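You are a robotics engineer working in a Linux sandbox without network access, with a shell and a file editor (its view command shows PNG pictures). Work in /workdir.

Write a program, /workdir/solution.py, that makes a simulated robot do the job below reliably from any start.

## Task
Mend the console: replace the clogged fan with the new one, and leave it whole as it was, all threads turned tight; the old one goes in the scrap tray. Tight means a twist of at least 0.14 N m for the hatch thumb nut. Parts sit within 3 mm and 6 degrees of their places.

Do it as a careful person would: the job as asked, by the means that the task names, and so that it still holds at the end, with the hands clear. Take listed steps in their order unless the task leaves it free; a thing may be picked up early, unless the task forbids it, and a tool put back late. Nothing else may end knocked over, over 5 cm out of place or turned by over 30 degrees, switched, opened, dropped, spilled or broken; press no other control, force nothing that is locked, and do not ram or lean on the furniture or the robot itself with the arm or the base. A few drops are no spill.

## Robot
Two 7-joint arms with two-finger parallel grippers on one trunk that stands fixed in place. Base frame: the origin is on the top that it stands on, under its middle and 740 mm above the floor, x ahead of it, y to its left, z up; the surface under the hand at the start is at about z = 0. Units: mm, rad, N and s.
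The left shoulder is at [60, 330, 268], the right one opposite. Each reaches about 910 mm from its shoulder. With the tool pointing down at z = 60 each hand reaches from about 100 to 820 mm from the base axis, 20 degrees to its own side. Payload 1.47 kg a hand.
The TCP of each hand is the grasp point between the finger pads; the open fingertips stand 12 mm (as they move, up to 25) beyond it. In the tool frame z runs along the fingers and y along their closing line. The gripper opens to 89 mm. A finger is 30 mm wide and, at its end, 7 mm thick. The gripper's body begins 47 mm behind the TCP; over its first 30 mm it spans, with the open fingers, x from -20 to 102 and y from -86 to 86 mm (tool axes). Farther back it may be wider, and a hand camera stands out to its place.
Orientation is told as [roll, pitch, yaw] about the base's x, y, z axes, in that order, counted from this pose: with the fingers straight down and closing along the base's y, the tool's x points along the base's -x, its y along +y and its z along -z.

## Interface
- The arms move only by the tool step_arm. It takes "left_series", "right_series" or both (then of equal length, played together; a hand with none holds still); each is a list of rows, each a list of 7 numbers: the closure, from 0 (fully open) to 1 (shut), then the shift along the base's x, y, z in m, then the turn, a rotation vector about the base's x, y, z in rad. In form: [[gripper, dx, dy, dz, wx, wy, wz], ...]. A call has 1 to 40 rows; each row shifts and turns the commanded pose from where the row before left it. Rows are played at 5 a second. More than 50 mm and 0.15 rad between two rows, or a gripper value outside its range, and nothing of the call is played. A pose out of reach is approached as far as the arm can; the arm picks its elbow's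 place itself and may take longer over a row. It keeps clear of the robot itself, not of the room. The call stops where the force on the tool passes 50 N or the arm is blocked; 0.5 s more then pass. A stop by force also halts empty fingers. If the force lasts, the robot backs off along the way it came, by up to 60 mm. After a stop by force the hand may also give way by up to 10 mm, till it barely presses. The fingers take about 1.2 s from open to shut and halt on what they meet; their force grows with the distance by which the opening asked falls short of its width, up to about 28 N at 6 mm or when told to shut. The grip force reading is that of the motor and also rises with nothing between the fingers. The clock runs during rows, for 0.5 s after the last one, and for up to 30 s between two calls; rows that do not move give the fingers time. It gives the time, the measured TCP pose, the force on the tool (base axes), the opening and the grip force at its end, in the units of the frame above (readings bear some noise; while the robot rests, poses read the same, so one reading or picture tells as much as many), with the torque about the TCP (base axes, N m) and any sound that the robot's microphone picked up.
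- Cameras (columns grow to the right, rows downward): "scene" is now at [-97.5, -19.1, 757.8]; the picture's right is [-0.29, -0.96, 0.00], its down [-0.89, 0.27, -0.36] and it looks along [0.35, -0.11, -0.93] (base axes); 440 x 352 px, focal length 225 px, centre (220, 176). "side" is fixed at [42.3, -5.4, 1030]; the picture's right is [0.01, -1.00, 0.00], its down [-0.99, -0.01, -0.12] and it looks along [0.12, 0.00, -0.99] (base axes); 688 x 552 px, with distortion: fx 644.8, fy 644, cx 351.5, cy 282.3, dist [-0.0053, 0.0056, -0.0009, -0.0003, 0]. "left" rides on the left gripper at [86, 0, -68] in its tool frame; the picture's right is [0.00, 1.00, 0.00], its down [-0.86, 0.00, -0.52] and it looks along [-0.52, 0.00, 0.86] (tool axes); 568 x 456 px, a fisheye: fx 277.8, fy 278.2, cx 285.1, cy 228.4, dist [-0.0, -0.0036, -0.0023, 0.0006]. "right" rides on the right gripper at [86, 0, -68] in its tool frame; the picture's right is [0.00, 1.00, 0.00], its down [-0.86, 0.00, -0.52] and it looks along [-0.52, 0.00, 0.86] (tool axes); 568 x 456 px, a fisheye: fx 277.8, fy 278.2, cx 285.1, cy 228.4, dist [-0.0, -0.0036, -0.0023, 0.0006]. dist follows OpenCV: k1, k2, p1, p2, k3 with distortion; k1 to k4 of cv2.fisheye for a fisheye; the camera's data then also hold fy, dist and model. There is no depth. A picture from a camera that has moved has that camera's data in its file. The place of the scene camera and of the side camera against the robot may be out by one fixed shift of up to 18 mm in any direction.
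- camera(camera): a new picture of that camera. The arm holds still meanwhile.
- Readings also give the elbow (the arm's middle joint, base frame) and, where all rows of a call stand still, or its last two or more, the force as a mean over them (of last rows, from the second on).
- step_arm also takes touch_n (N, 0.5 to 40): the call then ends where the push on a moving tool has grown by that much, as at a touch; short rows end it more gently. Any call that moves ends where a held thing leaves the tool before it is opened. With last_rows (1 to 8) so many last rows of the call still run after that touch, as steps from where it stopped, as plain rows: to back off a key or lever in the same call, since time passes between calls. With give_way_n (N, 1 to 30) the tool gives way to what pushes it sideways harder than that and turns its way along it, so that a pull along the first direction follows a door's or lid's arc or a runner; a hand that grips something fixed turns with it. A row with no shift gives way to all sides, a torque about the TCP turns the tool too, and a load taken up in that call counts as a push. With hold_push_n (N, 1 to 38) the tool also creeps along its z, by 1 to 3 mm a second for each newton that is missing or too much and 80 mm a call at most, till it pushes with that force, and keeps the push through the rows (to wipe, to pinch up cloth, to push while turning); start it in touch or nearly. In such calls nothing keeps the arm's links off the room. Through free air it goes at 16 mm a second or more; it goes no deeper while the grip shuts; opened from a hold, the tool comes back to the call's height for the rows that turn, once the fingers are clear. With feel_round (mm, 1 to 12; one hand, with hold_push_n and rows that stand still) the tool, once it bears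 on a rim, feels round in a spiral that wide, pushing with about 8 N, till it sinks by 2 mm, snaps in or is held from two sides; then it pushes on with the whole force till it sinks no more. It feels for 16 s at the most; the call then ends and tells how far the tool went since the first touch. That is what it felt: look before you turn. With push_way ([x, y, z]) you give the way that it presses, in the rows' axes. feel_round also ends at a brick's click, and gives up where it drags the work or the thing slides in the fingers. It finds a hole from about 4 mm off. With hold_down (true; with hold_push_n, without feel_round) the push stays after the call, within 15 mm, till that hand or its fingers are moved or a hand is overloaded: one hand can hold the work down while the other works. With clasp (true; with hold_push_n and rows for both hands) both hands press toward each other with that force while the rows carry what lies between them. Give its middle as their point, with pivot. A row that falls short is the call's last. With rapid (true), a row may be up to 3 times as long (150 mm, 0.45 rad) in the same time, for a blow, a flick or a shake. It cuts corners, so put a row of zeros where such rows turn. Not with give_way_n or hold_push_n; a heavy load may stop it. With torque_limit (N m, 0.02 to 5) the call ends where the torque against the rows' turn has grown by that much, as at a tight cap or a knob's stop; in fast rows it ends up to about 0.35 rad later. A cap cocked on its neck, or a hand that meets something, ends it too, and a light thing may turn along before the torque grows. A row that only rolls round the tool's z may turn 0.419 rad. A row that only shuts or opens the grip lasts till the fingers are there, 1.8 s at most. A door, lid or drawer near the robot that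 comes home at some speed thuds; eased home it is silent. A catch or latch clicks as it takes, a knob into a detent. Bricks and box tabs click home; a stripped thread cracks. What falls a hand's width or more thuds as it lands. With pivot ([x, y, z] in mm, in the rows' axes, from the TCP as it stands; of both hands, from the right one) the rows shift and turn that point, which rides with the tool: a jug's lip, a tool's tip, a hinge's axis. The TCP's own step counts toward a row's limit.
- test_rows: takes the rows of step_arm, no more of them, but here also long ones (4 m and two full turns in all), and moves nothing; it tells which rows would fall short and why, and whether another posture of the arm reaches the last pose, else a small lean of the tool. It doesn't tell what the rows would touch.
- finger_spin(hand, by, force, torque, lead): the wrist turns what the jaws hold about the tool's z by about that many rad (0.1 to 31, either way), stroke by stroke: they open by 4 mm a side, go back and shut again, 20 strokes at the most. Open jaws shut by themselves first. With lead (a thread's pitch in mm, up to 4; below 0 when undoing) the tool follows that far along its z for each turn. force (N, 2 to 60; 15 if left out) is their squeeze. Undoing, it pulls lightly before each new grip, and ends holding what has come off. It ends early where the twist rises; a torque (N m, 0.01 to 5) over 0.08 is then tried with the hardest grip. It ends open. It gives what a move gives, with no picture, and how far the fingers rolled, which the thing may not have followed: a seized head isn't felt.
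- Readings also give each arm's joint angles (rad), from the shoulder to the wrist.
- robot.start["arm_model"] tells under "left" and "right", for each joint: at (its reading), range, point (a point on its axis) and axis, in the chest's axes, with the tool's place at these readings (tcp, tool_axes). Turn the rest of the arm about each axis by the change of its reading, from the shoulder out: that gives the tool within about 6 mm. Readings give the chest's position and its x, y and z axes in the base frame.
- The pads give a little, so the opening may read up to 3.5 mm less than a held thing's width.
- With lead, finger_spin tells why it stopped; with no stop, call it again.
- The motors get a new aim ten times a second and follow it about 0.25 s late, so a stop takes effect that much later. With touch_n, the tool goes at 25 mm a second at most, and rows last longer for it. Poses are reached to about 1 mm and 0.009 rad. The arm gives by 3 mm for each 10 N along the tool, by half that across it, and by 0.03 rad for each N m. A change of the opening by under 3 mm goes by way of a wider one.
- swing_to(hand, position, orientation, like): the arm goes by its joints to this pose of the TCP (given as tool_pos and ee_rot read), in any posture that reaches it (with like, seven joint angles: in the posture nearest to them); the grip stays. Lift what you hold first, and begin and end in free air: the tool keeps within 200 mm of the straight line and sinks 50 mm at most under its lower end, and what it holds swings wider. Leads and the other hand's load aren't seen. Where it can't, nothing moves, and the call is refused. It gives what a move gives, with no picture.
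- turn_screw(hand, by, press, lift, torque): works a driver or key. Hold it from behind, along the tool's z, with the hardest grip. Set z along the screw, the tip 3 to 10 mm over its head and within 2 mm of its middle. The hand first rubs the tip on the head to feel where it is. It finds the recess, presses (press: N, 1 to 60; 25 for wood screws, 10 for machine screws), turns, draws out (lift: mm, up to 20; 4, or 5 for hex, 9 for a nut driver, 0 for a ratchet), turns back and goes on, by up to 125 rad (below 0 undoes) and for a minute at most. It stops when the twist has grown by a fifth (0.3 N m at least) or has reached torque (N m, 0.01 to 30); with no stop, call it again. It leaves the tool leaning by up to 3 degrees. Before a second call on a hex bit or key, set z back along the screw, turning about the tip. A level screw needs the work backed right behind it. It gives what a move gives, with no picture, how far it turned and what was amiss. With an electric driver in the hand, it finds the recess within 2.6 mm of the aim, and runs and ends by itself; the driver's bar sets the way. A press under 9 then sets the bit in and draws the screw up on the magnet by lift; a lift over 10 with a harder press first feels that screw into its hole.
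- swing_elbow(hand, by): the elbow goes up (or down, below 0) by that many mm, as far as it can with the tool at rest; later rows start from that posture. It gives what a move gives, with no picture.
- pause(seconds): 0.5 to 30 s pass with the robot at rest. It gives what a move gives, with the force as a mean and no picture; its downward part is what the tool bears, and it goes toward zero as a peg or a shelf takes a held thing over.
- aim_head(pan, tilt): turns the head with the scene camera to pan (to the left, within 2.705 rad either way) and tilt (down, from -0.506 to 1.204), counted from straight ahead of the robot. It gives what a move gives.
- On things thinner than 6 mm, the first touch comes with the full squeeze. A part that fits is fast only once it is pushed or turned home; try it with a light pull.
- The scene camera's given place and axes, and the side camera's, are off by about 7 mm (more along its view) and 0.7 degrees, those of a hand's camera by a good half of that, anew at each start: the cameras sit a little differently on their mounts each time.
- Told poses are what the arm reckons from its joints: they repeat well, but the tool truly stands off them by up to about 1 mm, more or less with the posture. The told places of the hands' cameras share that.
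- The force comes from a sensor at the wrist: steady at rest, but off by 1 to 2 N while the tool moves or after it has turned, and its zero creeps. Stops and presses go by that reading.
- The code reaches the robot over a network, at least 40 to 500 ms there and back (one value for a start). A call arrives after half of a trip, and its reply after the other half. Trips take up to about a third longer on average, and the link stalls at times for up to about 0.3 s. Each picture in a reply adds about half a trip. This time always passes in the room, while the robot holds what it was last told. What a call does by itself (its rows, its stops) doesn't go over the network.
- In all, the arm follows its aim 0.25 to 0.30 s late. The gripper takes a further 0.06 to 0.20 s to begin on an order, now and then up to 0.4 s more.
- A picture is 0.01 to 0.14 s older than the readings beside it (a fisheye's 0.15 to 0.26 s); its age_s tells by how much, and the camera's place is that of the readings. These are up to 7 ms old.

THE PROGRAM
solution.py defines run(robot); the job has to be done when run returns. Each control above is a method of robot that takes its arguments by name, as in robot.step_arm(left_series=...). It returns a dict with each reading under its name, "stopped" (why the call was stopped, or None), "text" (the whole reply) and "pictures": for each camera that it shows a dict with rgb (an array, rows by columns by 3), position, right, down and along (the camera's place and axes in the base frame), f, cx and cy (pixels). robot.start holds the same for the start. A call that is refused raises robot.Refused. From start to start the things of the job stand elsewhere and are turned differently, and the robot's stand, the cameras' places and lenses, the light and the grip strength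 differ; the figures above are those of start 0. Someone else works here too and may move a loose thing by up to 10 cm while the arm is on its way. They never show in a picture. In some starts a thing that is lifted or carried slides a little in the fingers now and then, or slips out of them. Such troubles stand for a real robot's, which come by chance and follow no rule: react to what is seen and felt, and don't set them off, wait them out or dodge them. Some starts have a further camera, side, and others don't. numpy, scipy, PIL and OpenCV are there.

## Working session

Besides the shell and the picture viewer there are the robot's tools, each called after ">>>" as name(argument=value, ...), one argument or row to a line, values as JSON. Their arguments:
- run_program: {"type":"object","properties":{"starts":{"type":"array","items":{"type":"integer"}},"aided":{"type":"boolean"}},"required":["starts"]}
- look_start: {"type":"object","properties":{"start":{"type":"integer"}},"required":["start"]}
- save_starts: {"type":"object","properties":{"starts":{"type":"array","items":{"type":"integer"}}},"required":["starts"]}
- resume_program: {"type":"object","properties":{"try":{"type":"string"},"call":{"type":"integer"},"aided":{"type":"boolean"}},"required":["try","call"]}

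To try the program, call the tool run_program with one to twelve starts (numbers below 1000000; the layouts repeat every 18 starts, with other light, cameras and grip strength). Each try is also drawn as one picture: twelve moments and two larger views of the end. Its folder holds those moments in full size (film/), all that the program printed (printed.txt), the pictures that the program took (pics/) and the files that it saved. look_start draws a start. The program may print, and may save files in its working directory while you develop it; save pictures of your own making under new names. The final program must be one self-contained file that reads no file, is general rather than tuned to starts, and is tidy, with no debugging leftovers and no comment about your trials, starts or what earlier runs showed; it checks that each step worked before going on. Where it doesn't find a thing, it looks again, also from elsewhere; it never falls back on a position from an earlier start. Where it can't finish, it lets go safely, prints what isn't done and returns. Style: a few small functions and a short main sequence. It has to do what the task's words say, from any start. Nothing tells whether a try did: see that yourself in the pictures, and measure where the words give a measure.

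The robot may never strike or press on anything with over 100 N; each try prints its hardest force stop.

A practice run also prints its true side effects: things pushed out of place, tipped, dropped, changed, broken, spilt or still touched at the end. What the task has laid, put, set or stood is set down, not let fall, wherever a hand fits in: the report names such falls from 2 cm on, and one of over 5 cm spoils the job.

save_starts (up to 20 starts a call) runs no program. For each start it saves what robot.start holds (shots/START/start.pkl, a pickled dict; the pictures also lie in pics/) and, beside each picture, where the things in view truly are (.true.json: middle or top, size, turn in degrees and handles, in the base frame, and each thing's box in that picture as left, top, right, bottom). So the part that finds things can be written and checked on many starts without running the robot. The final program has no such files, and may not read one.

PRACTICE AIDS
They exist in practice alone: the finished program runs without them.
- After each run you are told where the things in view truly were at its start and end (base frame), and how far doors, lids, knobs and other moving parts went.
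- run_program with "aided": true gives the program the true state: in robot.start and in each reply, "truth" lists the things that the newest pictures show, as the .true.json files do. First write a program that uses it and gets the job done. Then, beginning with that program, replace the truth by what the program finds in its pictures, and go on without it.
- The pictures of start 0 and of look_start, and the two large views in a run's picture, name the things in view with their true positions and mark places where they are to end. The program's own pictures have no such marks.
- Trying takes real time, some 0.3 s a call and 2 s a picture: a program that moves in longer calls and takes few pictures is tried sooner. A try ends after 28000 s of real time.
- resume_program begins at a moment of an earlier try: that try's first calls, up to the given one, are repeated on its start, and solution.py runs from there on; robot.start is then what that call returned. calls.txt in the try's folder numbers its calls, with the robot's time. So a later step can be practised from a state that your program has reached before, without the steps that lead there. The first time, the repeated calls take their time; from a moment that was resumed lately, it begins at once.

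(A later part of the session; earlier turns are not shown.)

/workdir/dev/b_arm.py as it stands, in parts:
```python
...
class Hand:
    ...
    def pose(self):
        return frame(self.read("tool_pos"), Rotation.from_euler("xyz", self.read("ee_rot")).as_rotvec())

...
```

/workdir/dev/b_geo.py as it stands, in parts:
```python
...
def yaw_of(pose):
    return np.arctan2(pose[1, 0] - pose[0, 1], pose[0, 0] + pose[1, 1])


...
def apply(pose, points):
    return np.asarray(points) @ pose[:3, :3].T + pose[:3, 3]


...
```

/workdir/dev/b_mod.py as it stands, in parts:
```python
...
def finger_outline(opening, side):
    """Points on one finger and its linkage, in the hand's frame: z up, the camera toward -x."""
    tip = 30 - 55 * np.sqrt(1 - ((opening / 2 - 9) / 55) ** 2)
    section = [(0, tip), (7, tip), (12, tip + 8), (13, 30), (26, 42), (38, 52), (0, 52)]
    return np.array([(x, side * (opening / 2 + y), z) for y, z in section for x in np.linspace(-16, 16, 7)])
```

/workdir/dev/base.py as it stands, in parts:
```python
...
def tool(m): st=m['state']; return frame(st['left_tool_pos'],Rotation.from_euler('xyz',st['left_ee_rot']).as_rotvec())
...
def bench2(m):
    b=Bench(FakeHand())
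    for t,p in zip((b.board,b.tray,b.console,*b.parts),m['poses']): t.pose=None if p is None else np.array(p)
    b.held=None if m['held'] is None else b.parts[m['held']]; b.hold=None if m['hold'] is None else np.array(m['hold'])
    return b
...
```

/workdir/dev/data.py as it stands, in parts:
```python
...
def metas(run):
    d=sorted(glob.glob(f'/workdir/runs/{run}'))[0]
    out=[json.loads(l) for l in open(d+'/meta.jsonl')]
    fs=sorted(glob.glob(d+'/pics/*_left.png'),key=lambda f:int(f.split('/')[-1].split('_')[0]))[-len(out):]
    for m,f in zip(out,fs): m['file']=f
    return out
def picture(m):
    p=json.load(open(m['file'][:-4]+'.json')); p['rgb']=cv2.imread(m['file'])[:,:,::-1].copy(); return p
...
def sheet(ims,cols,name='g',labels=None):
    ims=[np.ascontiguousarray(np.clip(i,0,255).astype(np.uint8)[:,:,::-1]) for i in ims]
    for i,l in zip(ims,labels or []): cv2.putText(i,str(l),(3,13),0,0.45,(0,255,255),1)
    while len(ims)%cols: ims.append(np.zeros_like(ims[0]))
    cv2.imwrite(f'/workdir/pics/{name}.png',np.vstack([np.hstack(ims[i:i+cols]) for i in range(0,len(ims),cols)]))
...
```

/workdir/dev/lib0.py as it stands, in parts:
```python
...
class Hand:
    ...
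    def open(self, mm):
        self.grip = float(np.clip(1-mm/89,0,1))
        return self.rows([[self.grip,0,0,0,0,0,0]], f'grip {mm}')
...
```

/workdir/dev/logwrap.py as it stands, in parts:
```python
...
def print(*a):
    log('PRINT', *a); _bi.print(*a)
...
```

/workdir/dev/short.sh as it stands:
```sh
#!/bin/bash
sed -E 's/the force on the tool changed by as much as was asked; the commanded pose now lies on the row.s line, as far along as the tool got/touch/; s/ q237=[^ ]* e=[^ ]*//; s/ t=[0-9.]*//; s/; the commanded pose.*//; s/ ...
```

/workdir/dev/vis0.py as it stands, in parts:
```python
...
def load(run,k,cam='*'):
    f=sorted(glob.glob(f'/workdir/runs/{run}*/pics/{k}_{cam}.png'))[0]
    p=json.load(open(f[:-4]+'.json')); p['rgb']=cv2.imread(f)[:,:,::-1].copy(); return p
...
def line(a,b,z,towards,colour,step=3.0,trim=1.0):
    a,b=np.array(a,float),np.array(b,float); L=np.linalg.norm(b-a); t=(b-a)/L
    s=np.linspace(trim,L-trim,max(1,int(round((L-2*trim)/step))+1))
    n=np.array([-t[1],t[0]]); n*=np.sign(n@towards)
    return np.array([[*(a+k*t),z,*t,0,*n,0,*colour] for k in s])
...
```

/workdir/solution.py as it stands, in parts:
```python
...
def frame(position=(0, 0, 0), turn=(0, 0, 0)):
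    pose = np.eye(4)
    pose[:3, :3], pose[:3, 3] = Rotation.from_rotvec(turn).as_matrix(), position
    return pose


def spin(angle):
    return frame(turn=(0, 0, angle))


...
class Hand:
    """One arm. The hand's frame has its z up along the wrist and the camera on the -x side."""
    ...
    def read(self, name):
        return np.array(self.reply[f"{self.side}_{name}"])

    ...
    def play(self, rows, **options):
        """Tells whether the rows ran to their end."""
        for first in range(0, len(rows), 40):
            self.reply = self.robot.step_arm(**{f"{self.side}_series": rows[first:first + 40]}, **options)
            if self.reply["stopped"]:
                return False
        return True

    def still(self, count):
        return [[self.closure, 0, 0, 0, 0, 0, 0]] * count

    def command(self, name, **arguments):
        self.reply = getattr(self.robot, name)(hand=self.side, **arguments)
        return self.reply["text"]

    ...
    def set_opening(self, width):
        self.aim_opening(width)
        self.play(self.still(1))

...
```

```bash
cd /workdir/dev; cat logwrap.py; cat base.py; cat data.py; cat lg.sh; cat ed.py; ls ../runs | tail -20
```

```text
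# ---- dev only ----
import time as _time, traceback as _tb, builtins as _bi, json as _json
_log = open('log.txt', 'w')
_G = {}
def log(*a):
    _log.write(' '.join(str(x) for x in a) + '\n'); _log.flush()
def print(*a):
    log('PRINT', *a); _bi.print(*a)
def _brief(r, hand):
    keys = [('t', 'time_s')] + [(a, hand + k) for a, k in (('p', '_tool_pos'), ('r', '_ee_rot'), ('F', '_contact_force'), ('T', '_ft_torque'), ('w', '_width'))]
    s = ' '.join(f"{a}={r.get(k)}".replace(', ', ',') for a, k in keys)
    q = r.get(hand + '_joint angles')
    if q: s += f' q237={q[1]:.1f},{q[2]:.1f},{q[6]:.1f} e=' + ','.join('%.0f' % v for v in r[hand + '_elbow'])
    extra = [l for l in r['text'].split('\n') if l and not l.startswith(('time_s', 'left_', 'right_', 'chest', 'head pan', 'left joints', 'right joints'))]
    return s + (' | ' + ' / '.join(extra) if extra else '')
class _TimeUp(Exception): pass
class _Proxy:
    def __init__(s, robot): s._r = robot; s.start = robot.start; s.Refused = robot.Refused; s.n = 0; s.last = robot.start; s.tag = ''; s.pic = 0
    def __getattr__(s, name):
        def call(**kw):
            s.n += 1
            if s.last['time_s'] > 3000: raise _TimeUp()
            r = getattr(s._r, name)(**kw)
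            hand = 'right' if 'right_series' in kw or kw.get('hand') == 'right' else 'left'
            opts = {k: v for k, v in kw.items() if not k.endswith('_series') and k != 'hand'}
            if name == 'camera':
                log(f'#{s.n} PIC {s.pic}'); s.pic += 1
                b = _G.get('bench'); _G['truth'] = r.get('truth')
                extra = {'mount': b.hand.mount.tolist(), 'poses': [None if t.pose is None else t.pose.tolist() for t in (b.board, b.tray, b.console, *b.parts)],
                         'held': b.held and b.parts.index(b.held), 'hold': None if b.hold is None else b.hold.tolist()} if b else {}
                with open('meta.jsonl', 'a') as f:
                    f.write(_json.dumps({'n': s.n, 'state': {k: v for k, v in s.last.items() if k.startswith('left_')}, 'truth': r.get('truth'), 'tag': s.tag, **extra}) + '\n')
            elif name == 'test_rows':
                log(f'#{s.n} test', r['text'][:150].replace('\n', ' '))
            else:
                s.last = r
                rows = kw.get(hand + '_series')
                d = f"{len(rows)}r c{rows[-1][0]:.2f} d={np.round(np.sum(rows, 0)[1:4] * 1000, 1).tolist()}".replace(', ', ',') if rows else name
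                log(f'#{s.n}', hand[0], d, opts or '', _brief(r, hand))
            return r
        return call
_run = run
def run(robot):
    p = _Proxy(robot)
    try:
        _run(p)
    except _TimeUp:
        print('TIME UP')
    except Exception:
        log(_tb.format_exc()); raise
    b = _G['bench']
    if _G.get('truth') and all(n.tight for n in b.nuts):
        try:
            for nut in b.nuts:
                h = b.hand; b.locate(nut); before = _true(nut); h.aim_opening(34)
                g = raised(plan_grasp(b, nut), 2.5) @ spin(np.pi / 2)
                h.travel(raised(g, 30)); h.feel(g, force=5, step=4); h.set_opening(0)
                h.play([[1, 0, 0, 0, 0, 0, -0.02]] * 30, torque_limit=0.14); st = h.reply['stopped']
                h.set_opening(34); h.travel(raised(g, 60)); h.look()
                print('TIGHTCHECK', before.split('tilt')[0].split(']')[-1], '->', _true(nut).split('tilt')[0].split(']')[-1], (st or 'no stop')[:50])
        except Exception: log(_tb.format_exc())
    log('END', p.last['time_s'], 'pics', p.pic, 'cpu', _time.process_time())
def _wrap(cls, name, show):
    f = getattr(cls, name) if isinstance(cls, type) else cls[name]
    def g(*a, **k):
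        t = _time.process_time(); r = f(*a, **k)
        try: s = show(a, r)
        except Exception as e: s = repr(e)
        log('   >', name, s, '%.1fs' % (_time.process_time() - t)); return r
    if isinstance(cls, type): setattr(cls, name, g)
    else: cls[name] = g
def _p(p): return 'None' if p is None else '[%.1f %.1f %.1f] yaw %.1f tilt %.1f' % (*p[:3, 3], np.degrees(yaw_of(p)), np.degrees(tilt_of(p)))
_NAMES = {'thumb nut': 'hatch thumb nut', 'hatch': 'service hatch', 'air duct': 'orange air duct'}
def _true(th):
    if not _G.get('truth') or th.pose is None: return ''
    c = [t for t in _G['truth'] if t['name'] == _NAMES.get(th.name, th.name) and 'centre' in t]
    if not c: return 'TRUE -'
    mid = apply(th.pose, (0, 0, max(b[2] for b in th.blocks) / 2))
    t = min(c, key=lambda t: norm(mid - t['centre']))
    return 'TRUE %s yaw %s tilt %s ERR %.1f' % (t['centre'], t.get('yaw'), t.get('tilt'), norm(mid - t['centre']))
_init = Bench.__init__
def _binit(s, hand): _init(s, hand); _G['bench'] = s
Bench.__init__ = _binit
_wrap(Bench, 'sight', lambda a, r: f'{a[2].name} ' + (f'{r.score:.2f} {_p(r.pose)}' if r else 'NOT SEEN ' + _true(a[2])))
_wrap(Bench, 'locate', lambda a, r: f'{a[1].name} {_p(a[1].pose)} {_true(a[1])}')
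_confirm = Bench.confirm
def _conf(s, view, thing):
    f = Sighting(s.unhidden(view, thing), thing.edges, thing.pose, STAYING)
    log('   > confirm', thing.name, '%.2f' % f.score, 'moved', (f.pose - thing.pose)[:2, 3].round(1), _true(thing)); _confirm(s, view, thing)
Bench.confirm = _conf
_wrap(globals(), 'merge', lambda a, r: _p(r))
_wrap(globals(), 'fit_mount', lambda a, r: '%s res %.2f' % (_p(inv(a[2]) @ r[0]), r[2]))
_wrap(globals(), 'plan_grasp', lambda a, r: f'{_p(r)} roll {a[0].hand.roll(r):.2f}')
_wrap(globals(), 'first_workable', lambda a, r: _p(r))
_wrap(globals(), 'measure_hold', lambda a, r: _p(a[0].hold) + ' ' + _true(a[0].held))
_wrap(globals(), 'best_of', lambda a, r: '%.2f' % r.score)
_wrap(globals(), 'line_up', lambda a, r: _p(r))
_wrap(globals(), 'is_home', lambda a, r: f'{a[1].name} {r} {_p(inv(a[1].home) @ a[1].pose)}')
_persist = persist
def persist(bench, step, *things):
    log('=== STEP', step.__name__, *[t.name for t in things], 't', bench.hand.reply['time_s']); bench.hand.robot.tag = ' '.join([step.__name__] + [t.name for t in things]); return _persist(bench, step, *things)
import sys,time,pickle,os,collections; sys.path.insert(0,'/workdir/dev')
from data import *
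for f in ('b_geo','b_mod','b_vis','b_arm','b_job'): exec(open(f'/workdir/dev/{f}.py').read())
np.set_printoptions(precision=2,suppress=True,linewidth=200)
_c=make_console(); _h=make_hatch(_c); _t=make_tray(); _o=make_clogged_fan(_t); _n=make_new_fan(_c)
K=dict(console=_c,hatch=_h,nut=make_nut(_h,75),filter=make_filter(_c),duct=make_duct(_c),old=_o,new=_n,tray=_t,board=make_board())
NAMES={'nut':'hatch thumb nut','hatch':'service hatch','filter':'dust filter','duct':'orange air duct','new':'new fan','old':'clogged fan'}
def tool(m): st=m['state']; return frame(st['left_tool_pos'],Rotation.from_euler('xyz',st['left_ee_rot']).as_rotvec())
def well(s):
    t=[t for t in metas(f'017_start{s}')[1]['truth'] if t['name']=='service hatch'][0]; return frame((*t['centre'][:2],6))
def told(m):
    p=picture(m); return inv(tool(m))@frame(p['position'],Rotation.from_matrix(np.array([p['right'],p['down'],p['along']]).T).as_rotvec())
CAL=pickle.load(open('/workdir/dev/cal.pkl','rb')) if os.path.exists('/workdir/dev/cal.pkl') else {}
def view(s,m,mount=None):
    v=View(picture(m),tool(m),CAL[s] if mount is None else mount)
    return v.without(apply(v.hand_pose,finger_outline(m['state']['left_width'],side)) for side in (-1,1))
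class FakeHand: foot=np.array([60,330.])
def bench_for(W,mount=None):
    b=Bench(FakeHand()); b.console.pose=W.copy(); b.board.pose=at_height(W@frame((25,15,0)),0); b.tray.pose=W@frame((-30,-270,0)); return b
def part_of(b,k): return dict(nut=b.nuts[0],hatch=b.hatch,filter=b.filter,duct=b.duct,new=b.new_fan,old=b.clogged_fan,console=b.console,tray=b.tray,board=b.board)[k]
def sight_near(v,th,near,lw): return best_of(Sighting(v,th.edges,g,lw) for g in guesses_near(v,th,near))
def topview(v,pose,half,res,z=0):
    xs=np.arange(half[0],-half[0]-1e-6,-res); ys=np.arange(half[1],-half[1]-1e-6,-res)
    return v.sample(v.project(apply(pose,grid(xs,ys,[z]))).reshape(len(xs),len(ys),2))
def overlay(f,h=110,k=2,z=8):
    v=f.view; pose=f.pose; rgb=v.rgb.copy(); rgb[v.clear==0]=rgb[v.clear==0]*.7+(0,0,40)
    if h is None: c=np.array([0,0]); im=rgb; h=0
    else:
        c=v.project(apply(pose,[0,0,z])).astype(int); im=cv2.copyMakeBorder(rgb,h,h,h,h,0)[c[1]:c[1]+2*h,c[0]:c[0]+2*h]
        if im.shape[:2]!=(2*h,2*h): return np.zeros((int(2*h*k),int(2*h*k),3))
    im=cv2.resize(255*(im/255)**0.7,None,fx=k,fy=k,interpolation=cv2.INTER_CUBIC)
    if f.score:
        ok=f.strength*(np.abs(f.misfits(pose))<.8)
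        for p,o in zip((v.project(apply(pose,f.edges['at']))-c+h+.5)*k-.5,ok): cv2.circle(im,tuple(np.rint(p).astype(int).tolist()),1,(255*(1-o),255*o,0),-1)
    return im
def tpose(k,t):
    z=t['centre'][2]-max(b[2] for b in K[k].blocks)/2
    for lv in (0,6,10,34,49,61,74,77):
        if abs(z-lv)<=1.01: z=lv
    return frame((t['centre'][0],t['centre'][1],z),(0,0,np.radians(t['yaw'])))
def cases(k,prefix,starts=STARTS):
    for s in starts:
        for m in metas(f'017_start{s}'):
            if m['tag'].startswith(prefix):
                c=[t for t in m['truth'] if t['name']==NAMES[k]]
                if not c: continue
                t=min(c,key=lambda t:norm(np.array(t['centre'][:2])-tool(m)[:2,3]))
                if norm(np.array(t['centre'][:2])-tool(m)[:2,3])<40: yield s,m,t
def view2(m):
    v=View(picture(m),tool(m),np.array(m['mount']))
    return v.without(apply(v.hand_pose,finger_outline(m['state']['left_width'],side)) for side in (-1,1))
def bench2(m):
    b=Bench(FakeHand())
    for t,p in zip((b.board,b.tray,b.console,*b.parts),m['poses']): t.pose=None if p is None else np.array(p)
    b.held=None if m['held'] is None else b.parts[m['held']]; b.hold=None if m['hold'] is None else np.array(m['hold'])
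    return b
def true_of(m,name): return [t for t in m['truth'] if t['name']==name and 'centre' in t]
RUN20=[18,19,20,21,24,25,27,28,29,32,33,34]
import json, glob, cv2, numpy as np
def metas(run):
    d=sorted(glob.glob(f'/workdir/runs/{run}'))[0]
    out=[json.loads(l) for l in open(d+'/meta.jsonl')]
    fs=sorted(glob.glob(d+'/pics/*_left.png'),key=lambda f:int(f.split('/')[-1].split('_')[0]))[-len(out):]
    for m,f in zip(out,fs): m['file']=f
    return out
def picture(m):
    p=json.load(open(m['file'][:-4]+'.json')); p['rgb']=cv2.imread(m['file'])[:,:,::-1].copy(); return p
def tagged(run,tag): return [m for m in metas(run) if m['tag']==tag]
def sheet(ims,cols,name='g',labels=None):
    ims=[np.ascontiguousarray(np.clip(i,0,255).astype(np.uint8)[:,:,::-1]) for i in ims]
    for i,l in zip(ims,labels or []): cv2.putText(i,str(l),(3,13),0,0.45,(0,255,255),1)
    while len(ims)%cols: ims.append(np.zeros_like(ims[0]))
    cv2.imwrite(f'/workdir/pics/{name}.png',np.vstack([np.hstack(ims[i:i+cols]) for i in range(0,len(ims),cols)]))
STARTS=[1,3,5,6,7,8,10,11,12]
#!/bin/bash
# lg.sh RUN PATTERN BEFORE AFTER
/workdir/dev/short.sh /workdir/runs/$1/log.txt | grep -v -E '^#[0-9]+ PIC|test every row|> merge \[|first_workable' | sed -E 's/ T=\[[^]]*\]//; s/ 0\.[0-9]s$//; s/ \| left hand out of reach, approached as far as the arm can: row 1$//' | grep -m1 -B$3 -A$4 -E "$2" | cut -c1-${5:-230}
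def sub(f,a,b):
    s=open('/workdir/dev/'+f).read(); assert s.count(a)==1,(f,a,s.count(a)); open('/workdir/dev/'+f,'w').write(s.replace(a,b))
020_start27
020_start28
020_start29
020_start32
020_start33
020_start34
021_start33
022_start33
023_start10
023_start13
023_start2
023_start36
023_start37
023_start39
023_start4
023_start50
023_start51
023_start52
023_start53
023_start7
```

```bash
cd /workdir/dev; ./lg.sh 023_start13 'fingers met' 14 3 330; echo ------; ./lg.sh 023_start50 'fingers met|was stopped' 10 3 330; echo; ls ../runs/023_start13 ../runs/023_start13/film
```

```text
#201 l 12r c0.22 d=[-0.6,-0.3,-0.3]  p=[286.7,-5.2,135.3] r=[0.003,0.0,1.569] F=[0.0,0.3,0.0] w=69.2
   > sight console 0.90 [286.8 -5.1 6.0] yaw -0.1 tilt 0.2
   > locate console [286.7 -5.2 6.1] yaw -0.1 tilt 0.0 TRUE -
#203 l 15r c0.22 d=[55.2,153.8,-0.3]  p=[341.5,148.6,135.2] r=[0.004,-0.004,-3.119] F=[-0.1,0.3,0.3] w=69.2
   > sight dust filter 0.98 [342.8 149.2 5.6] yaw -0.4 tilt 0.6
#205 l 12r c0.22 d=[1.3,0.6,-0.2]  p=[342.6,149.7,135.3] r=[-0.002,0.002,1.976] F=[0.0,0.1,0.2] w=69.2
   > sight dust filter 0.98 [342.9 149.3 5.7] yaw -0.3 tilt 0.4
   > locate dust filter [342.9 149.3 5.8] yaw -0.4 tilt 0.0 TRUE [343.0, 150.0, 12.0] yaw -90.0 tilt 0 ERR 0.7
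   > is_home dust filter False [56.0 154.6 -55.2] yaw -0.3 tilt 0.0
   > plan_grasp [342.9 149.3 33.9] yaw 179.6 tilt 0.0 roll 0.56
#208 l 15r c0.30 d=[0.3,-0.4,-41.4]  p=[342.2,150.1,93.9] r=[0.0,0.002,3.135] F=[-0.2,0.4,0.2] w=62.0
   > confirm dust filter 0.98 moved [0.4 0.2] TRUE [343.0, 150.0, 12.0] yaw -90.0 tilt 0 ERR 0.7
#210 l 3r c0.30 d=[1.1,-0.6,-30.0]  p=[343.0,148.8,63.9] r=[0.0,0.0,3.135] F=[0.2,0.3,0.3] w=62.0
#211 l 9r c0.30 d=[0.3,0.7,-30.0] {'touch_n': 5} p=[343.1,149.6,44.3] r=[0.001,0.002,3.135] F=[-0.7,1.3,0.2] w=62.0 | stopped in row 8: touch
PRINT Trying again: the fingers met something on their way down to the dust filter.
#212 l 1r c0.30 d=[0.0,0.0,0.0]  p=[343.3,149.4,44.6] r=[0.001,0.002,3.135] F=[-0.5,1.0,0.2] w=62.0
#213 l 7r c0.30 d=[0.0,0.0,90.4]  p=[343.5,149.3,135.2] r=[0.0,0.002,3.135] F=[-0.1,-0.2,-0.4] w=62.0
#214 l 8r c0.30 d=[-56.8,-154.5,-0.2]  p=[286.2,-5.0,134.6] r=[-0.002,-0.005,2.761] F=[-0.2,-0.2,-0.4] w=62.0
------
   > sight dust filter 0.98 [292.5 200.4 5.3] yaw -0.1 tilt 0.6
#227 l 12r c0.22 d=[0.8,0.4,0.6]  p=[292.5,199.8,135.5] r=[-0.003,0.003,2.03] F=[-0.2,-0.1,-0.3] w=69.1
   > sight dust filter 0.98 [292.3 200.3 5.1] yaw -0.1 tilt 0.6
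   > locate dust filter [292.2 200.4 5.9] yaw -0.1 tilt 0.0 TRUE [292.0, 201.0, 12.0] yaw -90.0 tilt 0 ERR 0.6
   > is_home dust filter False [55.5 155.5 -55.1] yaw -0.3 tilt 0.0
   > plan_grasp [292.2 200.4 34.0] yaw 179.9 tilt 0.0 roll 0.51
#230 l 14r c0.30 d=[-0.3,0.6,-41.5]  p=[292.5,200.9,93.3] r=[-0.002,0.0,3.135] F=[-0.4,-0.3,0.0] w=61.9
   > confirm dust filter 0.98 moved [1.1 0.1] TRUE [292.0, 201.0, 12.0] yaw -90.0 tilt 0 ERR 0.6
#232 l 3r c0.30 d=[0.8,-0.4,-29.3]  p=[292.5,200.7,64.1] r=[-0.002,-0.002,-3.14] F=[-0.2,-0.5,-0.4] w=61.9
#233 l 9r c0.30 d=[0.8,-0.2,-30.1] {'touch_n': 5} p=[294.3,200.6,43.4] r=[0.009,0.0,3.141] F=[-0.2,-0.1,0.6] w=61.9 | stopped in row 8: touch
PRINT Trying again: the fingers met something on their way down to the dust filter.
#234 l 1r c0.30 d=[0.0,0.0,0.0]  p=[293.3,200.9,43.3] r=[0.007,0.002,3.141] F=[0.0,0.0,0.1] w=61.9
#235 l 7r c0.30 d=[0.0,0.0,91.7]  p=[293.8,200.6,135.4] r=[0.007,0.002,3.141] F=[-0.1,-0.2,0.0] w=61.9
#236 l 8r c0.30 d=[-56.8,-155.7,-0.4]  p=[237.5,44.5,134.7] r=[-0.005,-0.003,2.726] F=[0.1,0.1,-0.2] w=61.9

../runs/023_start13:
calls.txt
film
film.png
log.txt
meta.jsonl
pics
printed.txt
solution.py

../runs/023_start13/film:
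00_0s.png
01_21s.png
02_45s.png
03_65s.png
04_85s.png
05_260s.png
06_430s.png
07_515s.png
08_608s.png
09_676s.png
10_791s.png
11_890s.png
```

```bash
cd /workdir/dev; cat > t40.py <<'E'
from base import *
for s,n in ((13,209),(50,231)):
    m=[m for m in metas(f'023_start{s}') if m['n']==n][0]
    b=bench2(m)
    for t in (b.console,*b.parts): print(t.name,t.pose[:3,3],np.degrees(yaw_of(t.pose)).round())
    print(m['file'], tool(m)[:3,3])
E
python3 t40.py; grep -a -E 'touch|force' ../runs/023_start50/log.txt | grep -a -v touch_n | cut -c1-300 | head; ./short.sh ../runs/023_start50/log.txt | grep -a -E 'stopped' | tail -9 | cut -c1-260; ./short.sh ../runs/023_start13/log.txt | grep -a -E 'stopped' | tail -9 | cut -c1-260
```

```text
console [286.7   -5.22   6.06] -0.0
clogged fan [ 257.05 -274.95    9.84] -1.0
new fan [287.1   -5.15  34.01] -0.0
air duct [286.81  -5.17  49.09] -1.0
dust filter [342.9  149.3    5.85] -0.0
hatch [312.85 338.7    5.99] 180.0
thumb nut [ 290.56 -131.19   74.  ] -32.0
thumb nut [ 340.56 -131.44   74.  ] 30.0
/workdir/runs/023_start13/pics/235_left.png [342.2 150.1  93.9]
console [237.03  44.86   5.97] 0.0
clogged fan [ 210.88 -226.25    9.8 ] -90.0
new fan [236.91  44.99  34.02] 0.0
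air duct [236.92  45.07  48.96] 0.0
dust filter [292.19 200.44   5.9 ] -0.0
hatch [302.19 399.84   5.99] 90.0
thumb nut [231.77 -80.1   74.  ] -33.0
thumb nut [281.77 -80.14  74.  ] 30.0
/workdir/runs/023_start50/pics/257_left.png [292.5 200.9  93.3]
#182 l 19r c1.00 d=[-0.7,1.0,-44.9] {'touch_n': 4} p=[237.6,45.1,59.2] r=[-0.002,-0.004,-0.002] F=[0.1,0.0,0.8] T=[0.03,0.02,0.01] w=49.9 | stopped in row 19: touch
#210 l 13r c1.00 d=[-0.0,-0.9,-29.5] {'touch_n': 4} p=[237.0,44.0,74.3] r=[0.0,0.002,1.572] F=[1.2,-0.8,-2.5] T=[-0.1,0.07,0.04] w=56.9 | heard: snap / stopped in row 13: touch
#233 l 9r c0.30 d=[0.8,-0.2,-30.1] {'touch_n': 5} p=[294.3,200.6,43.4] r=[0.009,0.0,3.141] F=[-0.2,-0.1,0.6] T=[0.01,-0.03,-0.01] w=61.9 | stopped in row 8: touch
#249 l 9r c0.30 d=[0.8,0.8,-29.4] {'touch_n': 5} p=[292.6,201.8,42.5] r=[0.003,0.002,3.14] F=[-1.4,2.0,1.2] T=[-0.16,-0.07,-0.06] w=61.9 | stopped in row 9: touch
#264 l 9r c0.30 d=[0.3,-0.1,-29.5] {'touch_n': 5} p=[293.0,200.0,44.3] r=[0.004,0.005,3.135] F=[-0.3,0.2,0.2] T=[-0.02,0.0,0.0] w=61.9 | stopped in row 8: touch
#279 l 9r c0.30 d=[-0.3,0.7,-29.8] {'touch_n': 5} p=[292.7,200.9,43.3] r=[0.007,-0.003,3.137] F=[-0.4,0.4,-0.3] T=[-0.03,-0.03,0.01] w=61.9 | stopped in row 8: touch
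#294 l 9r c0.30 d=[0.1,-0.2,-30.3] {'touch_n': 5} p=[293.1,200.3,44.0] r=[0.003,0.002,-3.14] F=[-0.1,0.2,-0.3] T=[-0.02,-0.01,0.0] w=61.9 | stopped in row 8: touch
#309 l 9r c0.30 d=[-0.3,-0.0,-29.7] {'touch_n': 5} p=[293.6,200.0,44.4] r=[0.005,0.002,3.138] F=[-0.1,0.8,0.4] T=[-0.04,-0.03,0.01] w=61.9 | stopped in row 8: touch
#326 l 9r c0.30 d=[0.0,0.0,-29.9] {'touch_n': 5} p=[293.1,200.6,43.9] r=[0.005,0.0,3.14] F=[-0.1,-0.2,-0.1] T=[0.04,-0.01,0.01] w=61.9 | stops so far: 1, the hardest at 50 N / stopped in row 8: the force on the tool passed its limit at 50 N (the readings are f
#164 l 19r c1.00 d=[-0.1,-0.2,-45.8] {'touch_n': 4} p=[287.0,-5.6,58.6] r=[0.004,0.0,3.14] F=[0.1,0.1,0.2] T=[0.01,0.03,0.0] w=50.0 | stopped in row 19: touch
#191 l 13r c1.00 d=[0.3,0.1,-30.6] {'touch_n': 4} p=[286.7,-5.4,73.2] r=[0.003,0.002,1.562] F=[1.7,-1.5,-1.7] T=[0.0,0.44,-0.04] w=56.8 | heard: snap / stopped in row 13: touch
#211 l 9r c0.30 d=[0.3,0.7,-30.0] {'touch_n': 5} p=[343.1,149.6,44.3] r=[0.001,0.002,3.135] F=[-0.7,1.3,0.2] T=[-0.11,-0.05,-0.02] w=62.0 | stopped in row 8: touch
#226 l 9r c0.30 d=[0.3,0.0,-29.6] {'touch_n': 5} p=[343.2,149.7,44.0] r=[0.005,0.002,3.136] F=[-0.4,1.0,0.3] T=[-0.07,-0.02,-0.01] w=62.0 | stopped in row 8: touch
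#241 l 9r c0.30 d=[0.1,-0.0,-29.6] {'touch_n': 5} p=[343.8,149.5,44.2] r=[0.007,0.005,3.131] F=[-0.9,1.5,1.2] T=[-0.14,-0.04,-0.04] w=62.0 | stopped in row 8: touch
#256 l 9r c0.30 d=[0.8,-0.2,-30.6] {'touch_n': 5} p=[343.6,149.6,44.4] r=[0.003,0.0,3.13] F=[0.0,0.1,-0.3] T=[0.0,0.0,-0.01] w=62.0 | stops so far: 1, the hardest at 50 N / stopped in row 8: the force on the tool passed its limit at 50 N (the readings are from
#272 l 9r c0.30 d=[-0.2,-0.6,-29.4] {'touch_n': 5} p=[343.8,149.6,44.4] r=[0.002,0.002,3.14] F=[0.0,0.0,-0.1] T=[0.01,0.01,-0.01] w=62.0 | stops so far: 1, the hardest at 50 N / stopped in row 8: touch
#287 l 9r c0.30 d=[0.2,0.0,-30.1] {'touch_n': 5} p=[343.9,149.7,44.0] r=[0.003,0.0,3.136] F=[-0.2,0.8,0.5] T=[-0.03,0.03,-0.01] w=62.0 | stops so far: 1, the hardest at 50 N / stopped in row 8: touch
#302 l 9r c0.30 d=[0.0,0.6,-30.0] {'touch_n': 5} p=[344.1,149.8,43.5] r=[0.006,0.007,3.138] F=[0.0,1.2,0.9] T=[-0.08,0.02,-0.03] w=62.0 | stops so far: 1, the hardest at 50 N / stopped in row 8: touch
```

```bash
cd /workdir/dev; ls ../runs/023_start13/pics | sed -n '250,275p'; ls ../runs/023_start13/pics | sed -E 's/^[0-9]+_//' | sort | uniq -c; grep -n -E '^ *21[0-2]\b' ../runs/023_start13/calls.txt | cut -c1-200
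```

```text
     86 left.json
     86 left.png
      1 right.json
      1 right.png
      1 scene.json
      1 scene.png
      1 side.json
      1 side.png
210:210 735.5 s step_arm
211:211 737.9 s step_arm
212:212 738.8 s step_arm
```

```bash
cd /workdir/dev; cat build.sh; cat exp2.py | head -30; cat > exp3.py <<'E'

def run(robot):
    import pickle
    h = Hand(robot, "left"); out = []
    for roll in (0, np.pi / 2):
        pose = frame((330, 60, 560), (0, -np.pi / 2, 0)) @ spin(np.pi + roll)
        e = Rotation.from_matrix(pose[:3, :3]).as_euler("xyz")
        try: print(h.command("swing_to", position=pose[:3, 3].tolist(), orientation=e.tolist())[-200:])
        except robot.Refused as x: print(x); continue
        for w in (89, 69, 62, 40, 22) if roll == 0 else (62,):
            h.set_opening(w); h.play(h.still(5))
            p = robot.camera(camera="side")["pictures"]["side"]
            out.append((h.pose, h.read("width"), p))
    pickle.dump(out, open("grip.pkl", "wb"))
E
./build.sh exp3.py; tail -3 ../solution.py
```

```text
#!/bin/bash
cd /workdir/dev; cat b_geo.py b_mod.py b_vis.py b_arm.py b_job.py "$@" > /workdir/solution.py; python3 -m pyflakes /workdir/solution.py 2>/dev/null; python3 -c "import ast;ast.parse(open('/workdir/solution.py').read())"; wc -l /workdir/solution.py


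def run(robot):
    robot = _Proxy(robot)
    right, left = Hand(robot, "right"), Hand(robot, "left")
    print(right.read('joint angles'), right.read('tool_pos'))
    left.travel(frame((300, 50, 200), (0, 0, 2.0)))
    for bearing, r, z, q1 in ((-1.0, 400, 420, 0.8), (-1.0, 400, 420, 0.3), (-1.0, 400, 420, 1.4), (-1.3, 440, 400, 0.8), (-0.8, 440, 400, 0.8)):
        try:
            right.command("swing_to", position=[60 + r * np.cos(bearing), -330 + r * np.sin(bearing), z], orientation=[0, 0, wrap(bearing + np.pi)], like=[q1, -0.2, bearing - q1, 1.7, 0, 1.6, 0])
        except robot.Refused as e:
            print('refused', e); continue
        rows = []
        for x, y, zz in ((207, -225, 35), (207, -225, 220), (190, -250, 35)):
            s = ''
            for roll in np.arange(-2.5, 2.6, 0.5):
                g = frame((x, y, zz)); g = g @ spin(left.bearing(g) + np.pi + roll)
                rep = robot._r.test_rows(left_series=left.rows_through(left.way_to(g), 80, 0.3))
                s += '+' if 'every row is in reach' in rep['text'] else '.'
            rows.append(s)
        print(bearing, r, z, q1, rows, right.read('joint angles').round(1).tolist(), right.read('elbow').tolist(), right.reply['time_s'])
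934 /workdir/solution.py
            p = robot.camera(camera="side")["pictures"]["side"]
            out.append((h.pose, h.read("width"), p))
    pickle.dump(out, open("grip.pkl", "wb"))
```

>>> run_program(
  starts=[0],
  aided=true,
)

```text
start 0: the program ran to its end; ended at 24 s after 20 calls; force stops 0; side effects: none; picture: runs/024_start0/film.png
truly, at the start (base frame, mm): new fan middle [123.0, 210.0, 11.0], turned -8.0 degrees; service hatch middle [237.0, 45.0, 83.0], turned -90.0 degrees; hatch thumb nut middle [237.0, 120.0, 85.0], turned -90.0 degrees; hatch thumb nut middle [237.0, -30.0, 85.0], turned -90.0 degrees; scrap tray top [207.0, -225.0, 10.0], turned -90.0 degrees; console leaflet middle [524.0, 101.0, 133.0], turned -94.0 degrees; game console middle [237.0, 15.0, 47.0], turned -90.0 degrees; beige kit board middle [262.0, 60.0, 3.0], turned -90.0 degrees; scrap tray middle [207.0, -225.0, 20.0], turned -90.0 degrees; insulating tape middle [610.0, -260.0, 10.0], turned -90.0 degrees
truly, at the end (base frame, mm): new fan middle [123.0, 210.0, 11.0], turned -8.0 degrees; service hatch middle [237.0, 45.0, 83.0], turned -90.0 degrees; hatch thumb nut middle [237.0, 120.0, 85.0], turned -90.0 degrees; hatch thumb nut middle [237.0, -30.0, 85.0], turned -90.0 degrees; scrap tray top [207.0, -225.0, 10.0], turned -90.0 degrees; console leaflet middle [524.0, 101.0, 133.0], turned -94.0 degrees; game console middle [237.0, 15.0, 47.0], turned -90.0 degrees; beige kit board middle [262.0, 60.0, 3.0], turned -90.0 degrees; scrap tray middle [207.0, -225.0, 20.0], turned -90.0 degrees; insulating tape middle [610.0, -260.0, 10.0], turned -90.0 degrees
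<frozen runpy>:88: UserWarning: Gimbal lock detected. Setting third angle to zero since it is not possible to uniquely determine all angles.
.07, 1.953, -0.016, 1.419, -2.464]
right_elbow: [51.1, -343.8, 565.1]
chest position: [-0.1, 0.0, 267.9]
chest axes: [[1.0, 0.0, 0.0], [0.0, 1.0, 0.0], [0.0, 0.0, 1.0]]
head pan, tilt: [-0.297, 1.201]
.07, 1.953, -0.016, 1.419, -2.464]
right_elbow: [51.1, -343.8, 565.1]
chest position: [-0.1, 0.0, 267.9]
chest axes: [[1.0, 0.0, 0.0], [0.0, 1.0, 0.0], [0.0, 0.0, 1.0]]
head pan, tilt: [-0.297, 1.201]
```

```bash
cd /workdir/dev; cat > t41.py <<'E'
from base import *
out=pickle.load(open('/workdir/runs/024_start0/grip.pkl','rb'))
ims=[]
for i,(pose,w,p) in enumerate(out):
    R=np.array([p['right'],p['down'],p['along']])
    def proj(P):
        q=(P-np.array(p['position']))@R.T; return np.stack([p['f']*q[:,0]/q[:,2]+p['cx'],p.get('fy',p['f'])*q[:,1]/q[:,2]+p['cy']],-1)
    us=np.arange(-120,120,.5); zs=np.arange(130,-40,-.5)
    U,Z=np.meshgrid(us,zs)
    P=np.stack([0*U,U,Z] if i<5 else [U,0*U,Z],-1).reshape(-1,3)
    px=proj(apply(pose,P)).reshape(*U.shape,2).astype(np.float32)
    im=cv2.remap(np.asarray(p['rgb']),px,None,cv2.INTER_CUBIC).astype(float)
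    im=np.ascontiguousarray(255*(im/255)**.6)
    for z in range(-20,130,20): cv2.line(im,(0,int((130-z)*2)),(10,int((130-z)*2)),(255,0,0) if z else (0,255,0),1)
    if i<5:
        for s in (-1,1):
            for x,y,z in finger_outline(w,s)[3::7]: cv2.circle(im,(int((y+120)*2),int((130-z)*2)),2,(255,0,0),-1)
        for y in (-86,86): cv2.circle(im,(int((y+120)*2),int((130-47)*2)),2,(0,255,0),-1)
    ims.append(im)
sheet(ims,3,labels=[o[1] for o in out])
E
python3 t41.py
```

```text
(no output)
```

View /workdir/pics/g.png

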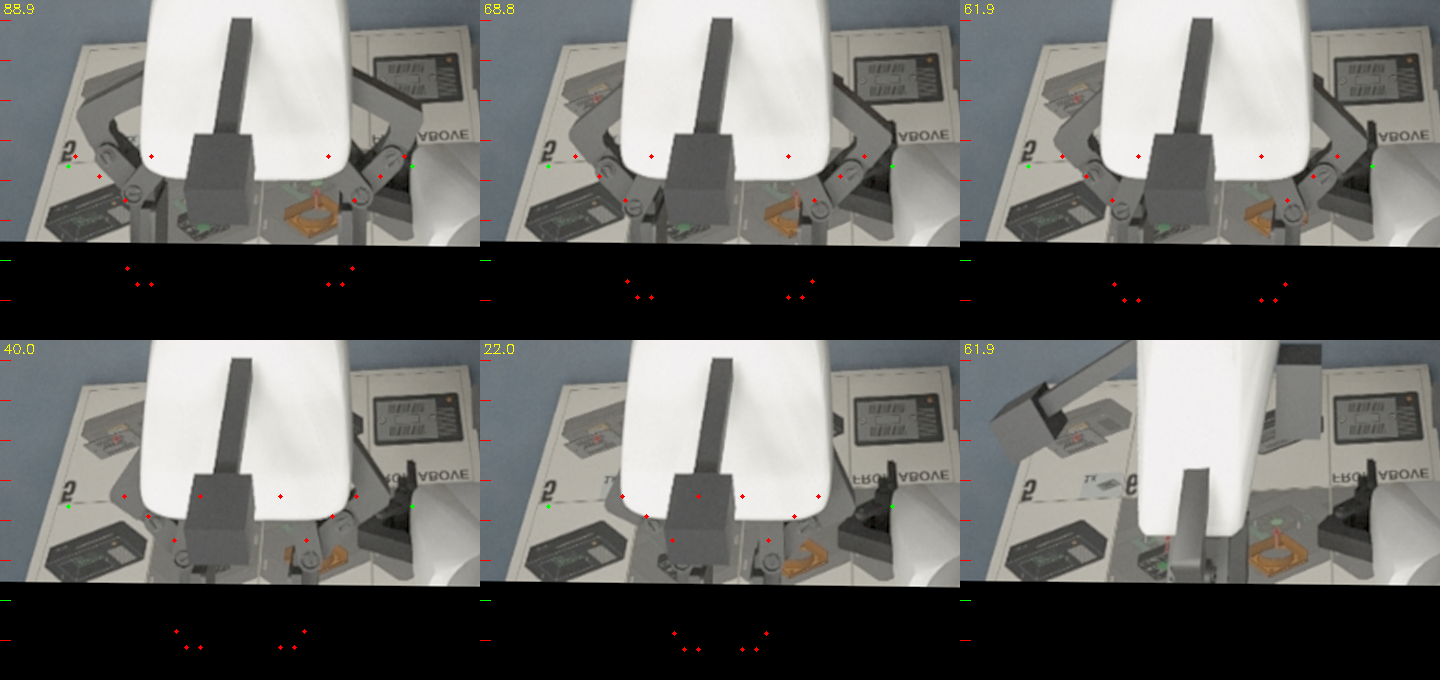

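```bash
cd /workdir/dev; cat > t40.py <<'E'
from base import *
ims=[]
for s,ns in ((13,(204,206,209)),(50,(226,228,231))):
    for n in ns:
        m=[m for m in metas(f'023_start{s}') if m['n']==n][0]
        im=picture(m)['rgb']; ims.append(255*(im/255)**.7)
sheet(ims,3)
E
python3 t40.py
```

```text
(no output)
```

View /workdir/pics/g.png

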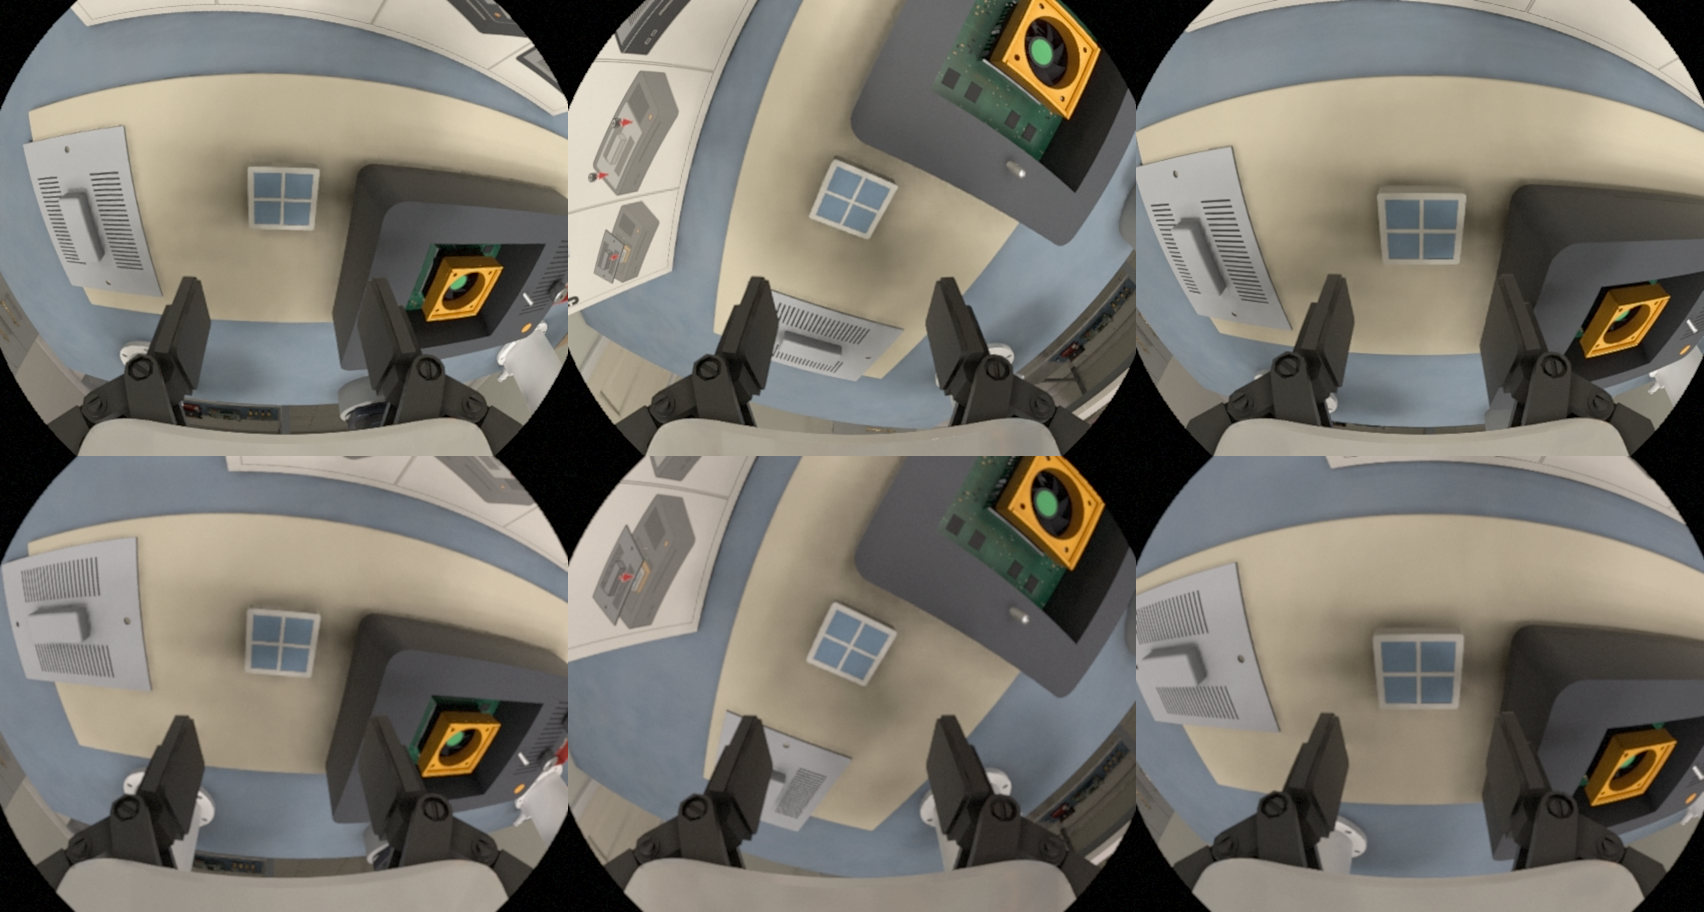

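```bash
cd /workdir/dev; ./short.sh ../runs/023_start51/log.txt | grep -a -v PIC | grep -a -m1 -B32 -A3 'did not close' | cut -c1-330; echo; grep -a -m1 -B12 'did not close' ../runs/023_start51/log.txt | grep -a -E 'swing|^#[0-9]+ l' | sed -E 's/.*(q237[^|]*).*/\1/'
```

```text
   > confirm scrap tray 0.95 moved [0.1 0. ] TRUE [207.0, -225.0, 20.0] yaw -90.0 tilt 0 ERR 1.6
   > is_home clogged fan True [1.2 -1.9 0.0] yaw 0.2 tilt 0.0 0.0s
=== STEP put_in_place new fan t 619.6
#142 l 14r c0.30 d=[28.4,271.3,-0.7]  p=[238.8,44.5,134.5] r=[0.0,0.002,2.737] F=[0.8,1.2,-1.3] T=[-0.18,0.13,0.0] w=62.1
   > sight console 0.89 [237.8 44.7 6.1] yaw 0.2 tilt 0.1 0.0s
#144 l 12r c0.30 d=[-1.0,0.2,0.5]  p=[237.7,44.9,135.3] r=[0.0,-0.005,1.525] F=[0.0,-0.1,-0.2] T=[0.02,0.0,0.0] w=62.1
#145 l swing_elbow {'by': 200} p=[237.6,44.8,135.1] r=[0.0,-0.005,1.525] F=[0.0,-0.3,0.0] T=[0.04,0.0,0.0] w=62.1 | left hand out of reach, approached as far as the arm can: row 1
   > sight console 0.90 [237.7 44.7 6.0] yaw 0.2 tilt 0.1 0.0s
   > merge [237.8 44.7 6.0] yaw 0.2 tilt 0.1 0.0s
   > locate console [237.8 44.7 6.0] yaw 0.2 tilt 0.0 TRUE - 0.1s
#147 l 13r c0.30 d=[34.5,142.2,-0.1]  p=[272.0,186.8,135.4] r=[0.0,0.0,2.854] F=[1.2,1.1,-1.3] T=[-0.17,0.19,0.0] w=62.1
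   > sight new fan 0.95 [147.6 223.5 6.2] yaw -3.2 tilt 0.4 0.0s
#149 l 12r c0.30 d=[-112.9,-92.5,-0.4]  p=[159.5,93.8,136.1] r=[-0.002,0.0,1.66] F=[0.7,0.1,-0.3] T=[-0.01,0.11,0.0] w=62.1
   > sight new fan 0.86 [147.1 223.2 6.2] yaw -3.0 tilt 0.2 0.0s
   > merge [147.1 223.7 5.8] yaw -3.2 tilt 0.2 0.0s
   > locate new fan [147.1 223.7 5.8] yaw -3.2 tilt 0.0 TRUE [147.0, 224.0, 14.0] yaw 177.0 tilt 0 ERR 0.8 0.1s
   > is_home new fan False [-90.0 179.3 -28.2] yaw -3.4 tilt 0.0 0.0s
#151 test left hand would fall short: row 4, 5, 6 (row 4: joint 2, 4 at its end (1 is at the shoulder); short by 18.0 mm and 0.0 rad; another posture of the arm
#152 test left hand would fall short: row 7, 8, 9 (row 7: joint 2, 4 at its end (1 is at the shoulder); short by 18.0 mm and 0.0 rad; another posture of the arm
#153 test left hand would fall short: row 8, 9, 10 (row 8: joint 2, 4 at its end (1 is at the shoulder); short by 18.0 mm and 0.0 rad; another posture of the ar
#154 test left hand would fall short: row 12, 13, 14 (row 12: joint 4, 7 at its end (1 is at the shoulder); short by 35.0 mm and 0.0 rad; another posture of the
#155 test left hand would fall short: row 4, 5, 6 (row 4: joint 2, 4 at its end (1 is at the shoulder); short by 18.0 mm and 0.0 rad; another posture of the arm
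#156 test left hand would fall short: row 2, 3, 4, 5, 6 (row 2: joint 2, 4 at its end (1 is at the shoulder); short by 18.0 mm and 0.035 rad; no clear posture r
#157 test every row is in reach
   > first_workable [150.4 223.5 33.0] yaw 176.8 tilt 11.5 0.0s
   > plan_grasp [150.4 223.5 33.0] yaw 176.8 tilt 11.5 roll 0.81 0.0s
#158 l 18r c0.30 d=[-9.1,129.7,-43.1]  p=[150.6,223.7,92.5] r=[0.002,-0.197,3.084] F=[1.4,1.1,-1.3] T=[-0.16,0.25,0.03] w=62.1
#159 l swing_elbow {'by': 200} p=[150.4,223.8,92.3] r=[0.002,-0.197,3.084] F=[1.4,1.0,-1.4] T=[-0.15,0.25,0.03] w=62.1 | left hand out of reach, approached as far as the arm can: row 1
   > confirm new fan 0.99 moved [-0.3 -0.4] TRUE [147.0, 224.0, 14.0] yaw 177.0 tilt 0 ERR 0.8
#161 l 3r c0.30 d=[-0.3,-0.8,-29.2]  p=[150.5,223.7,91.3] r=[0.002,-0.197,3.084] F=[1.0,0.7,-1.6] T=[-0.11,0.19,0.03] w=62.1 | left hand out of reach, approached as far as the arm can: row 1 (row 1: the arm would meet the robot's body; short by 12.0 mm and 0.0
#162 l 16r c0.30 d=[-0.4,-0.7,-58.2] {'touch_n': 5} p=[150.5,223.7,91.3] r=[0.002,-0.197,3.084] F=[0.1,0.0,0.0] T=[0.0,0.01,0.0] w=62.1 | left hand out of reach, approached as far as the arm can: row 1 (row 1: the arm would meet the robot's body; short by 3.0 
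#163 l 1r c1.00 d=[0.0,0.0,0.0]  p=[150.5,223.7,91.2] r=[0.002,-0.197,3.084] F=[-0.1,0.0,-0.1] T=[0.0,-0.01,0.0] w=0.0
PRINT Trying again: the fingers did not close on the new fan.
#164 l 1r c0.62 d=[0.0,0.0,0.0]  p=[150.5,223.7,91.2] r=[0.002,-0.197,3.084] F=[0.0,0.0,-0.2] T=[0.0,0.01,-0.01] w=33.9
#165 l 6r c0.62 d=[0.0,0.0,43.8]  p=[150.5,223.7,134.8] r=[0.002,-0.197,3.084] F=[0.0,0.0,-0.2] T=[0.0,-0.01,0.0] w=33.9
#166 l swing_elbow {'by': 200} p=[150.4,223.8,134.6] r=[0.002,-0.199,3.084] F=[0.0,0.3,0.0] T=[-0.03,0.01,0.0] w=33.9 | left hand out of reach, approached as far as the arm can: row 1

q237=-1.1,0.4,0.3 e=-168,412,441
q237=-1.1,0.4,0.3 e=-168,412,442 
q237=-1.1,0.4,0.3 e=-171,406,440 
q237=-1.1,0.4,0.3 e=-171,406,440 
q237=-1.1,0.4,0.3 e=-170,406,440
```

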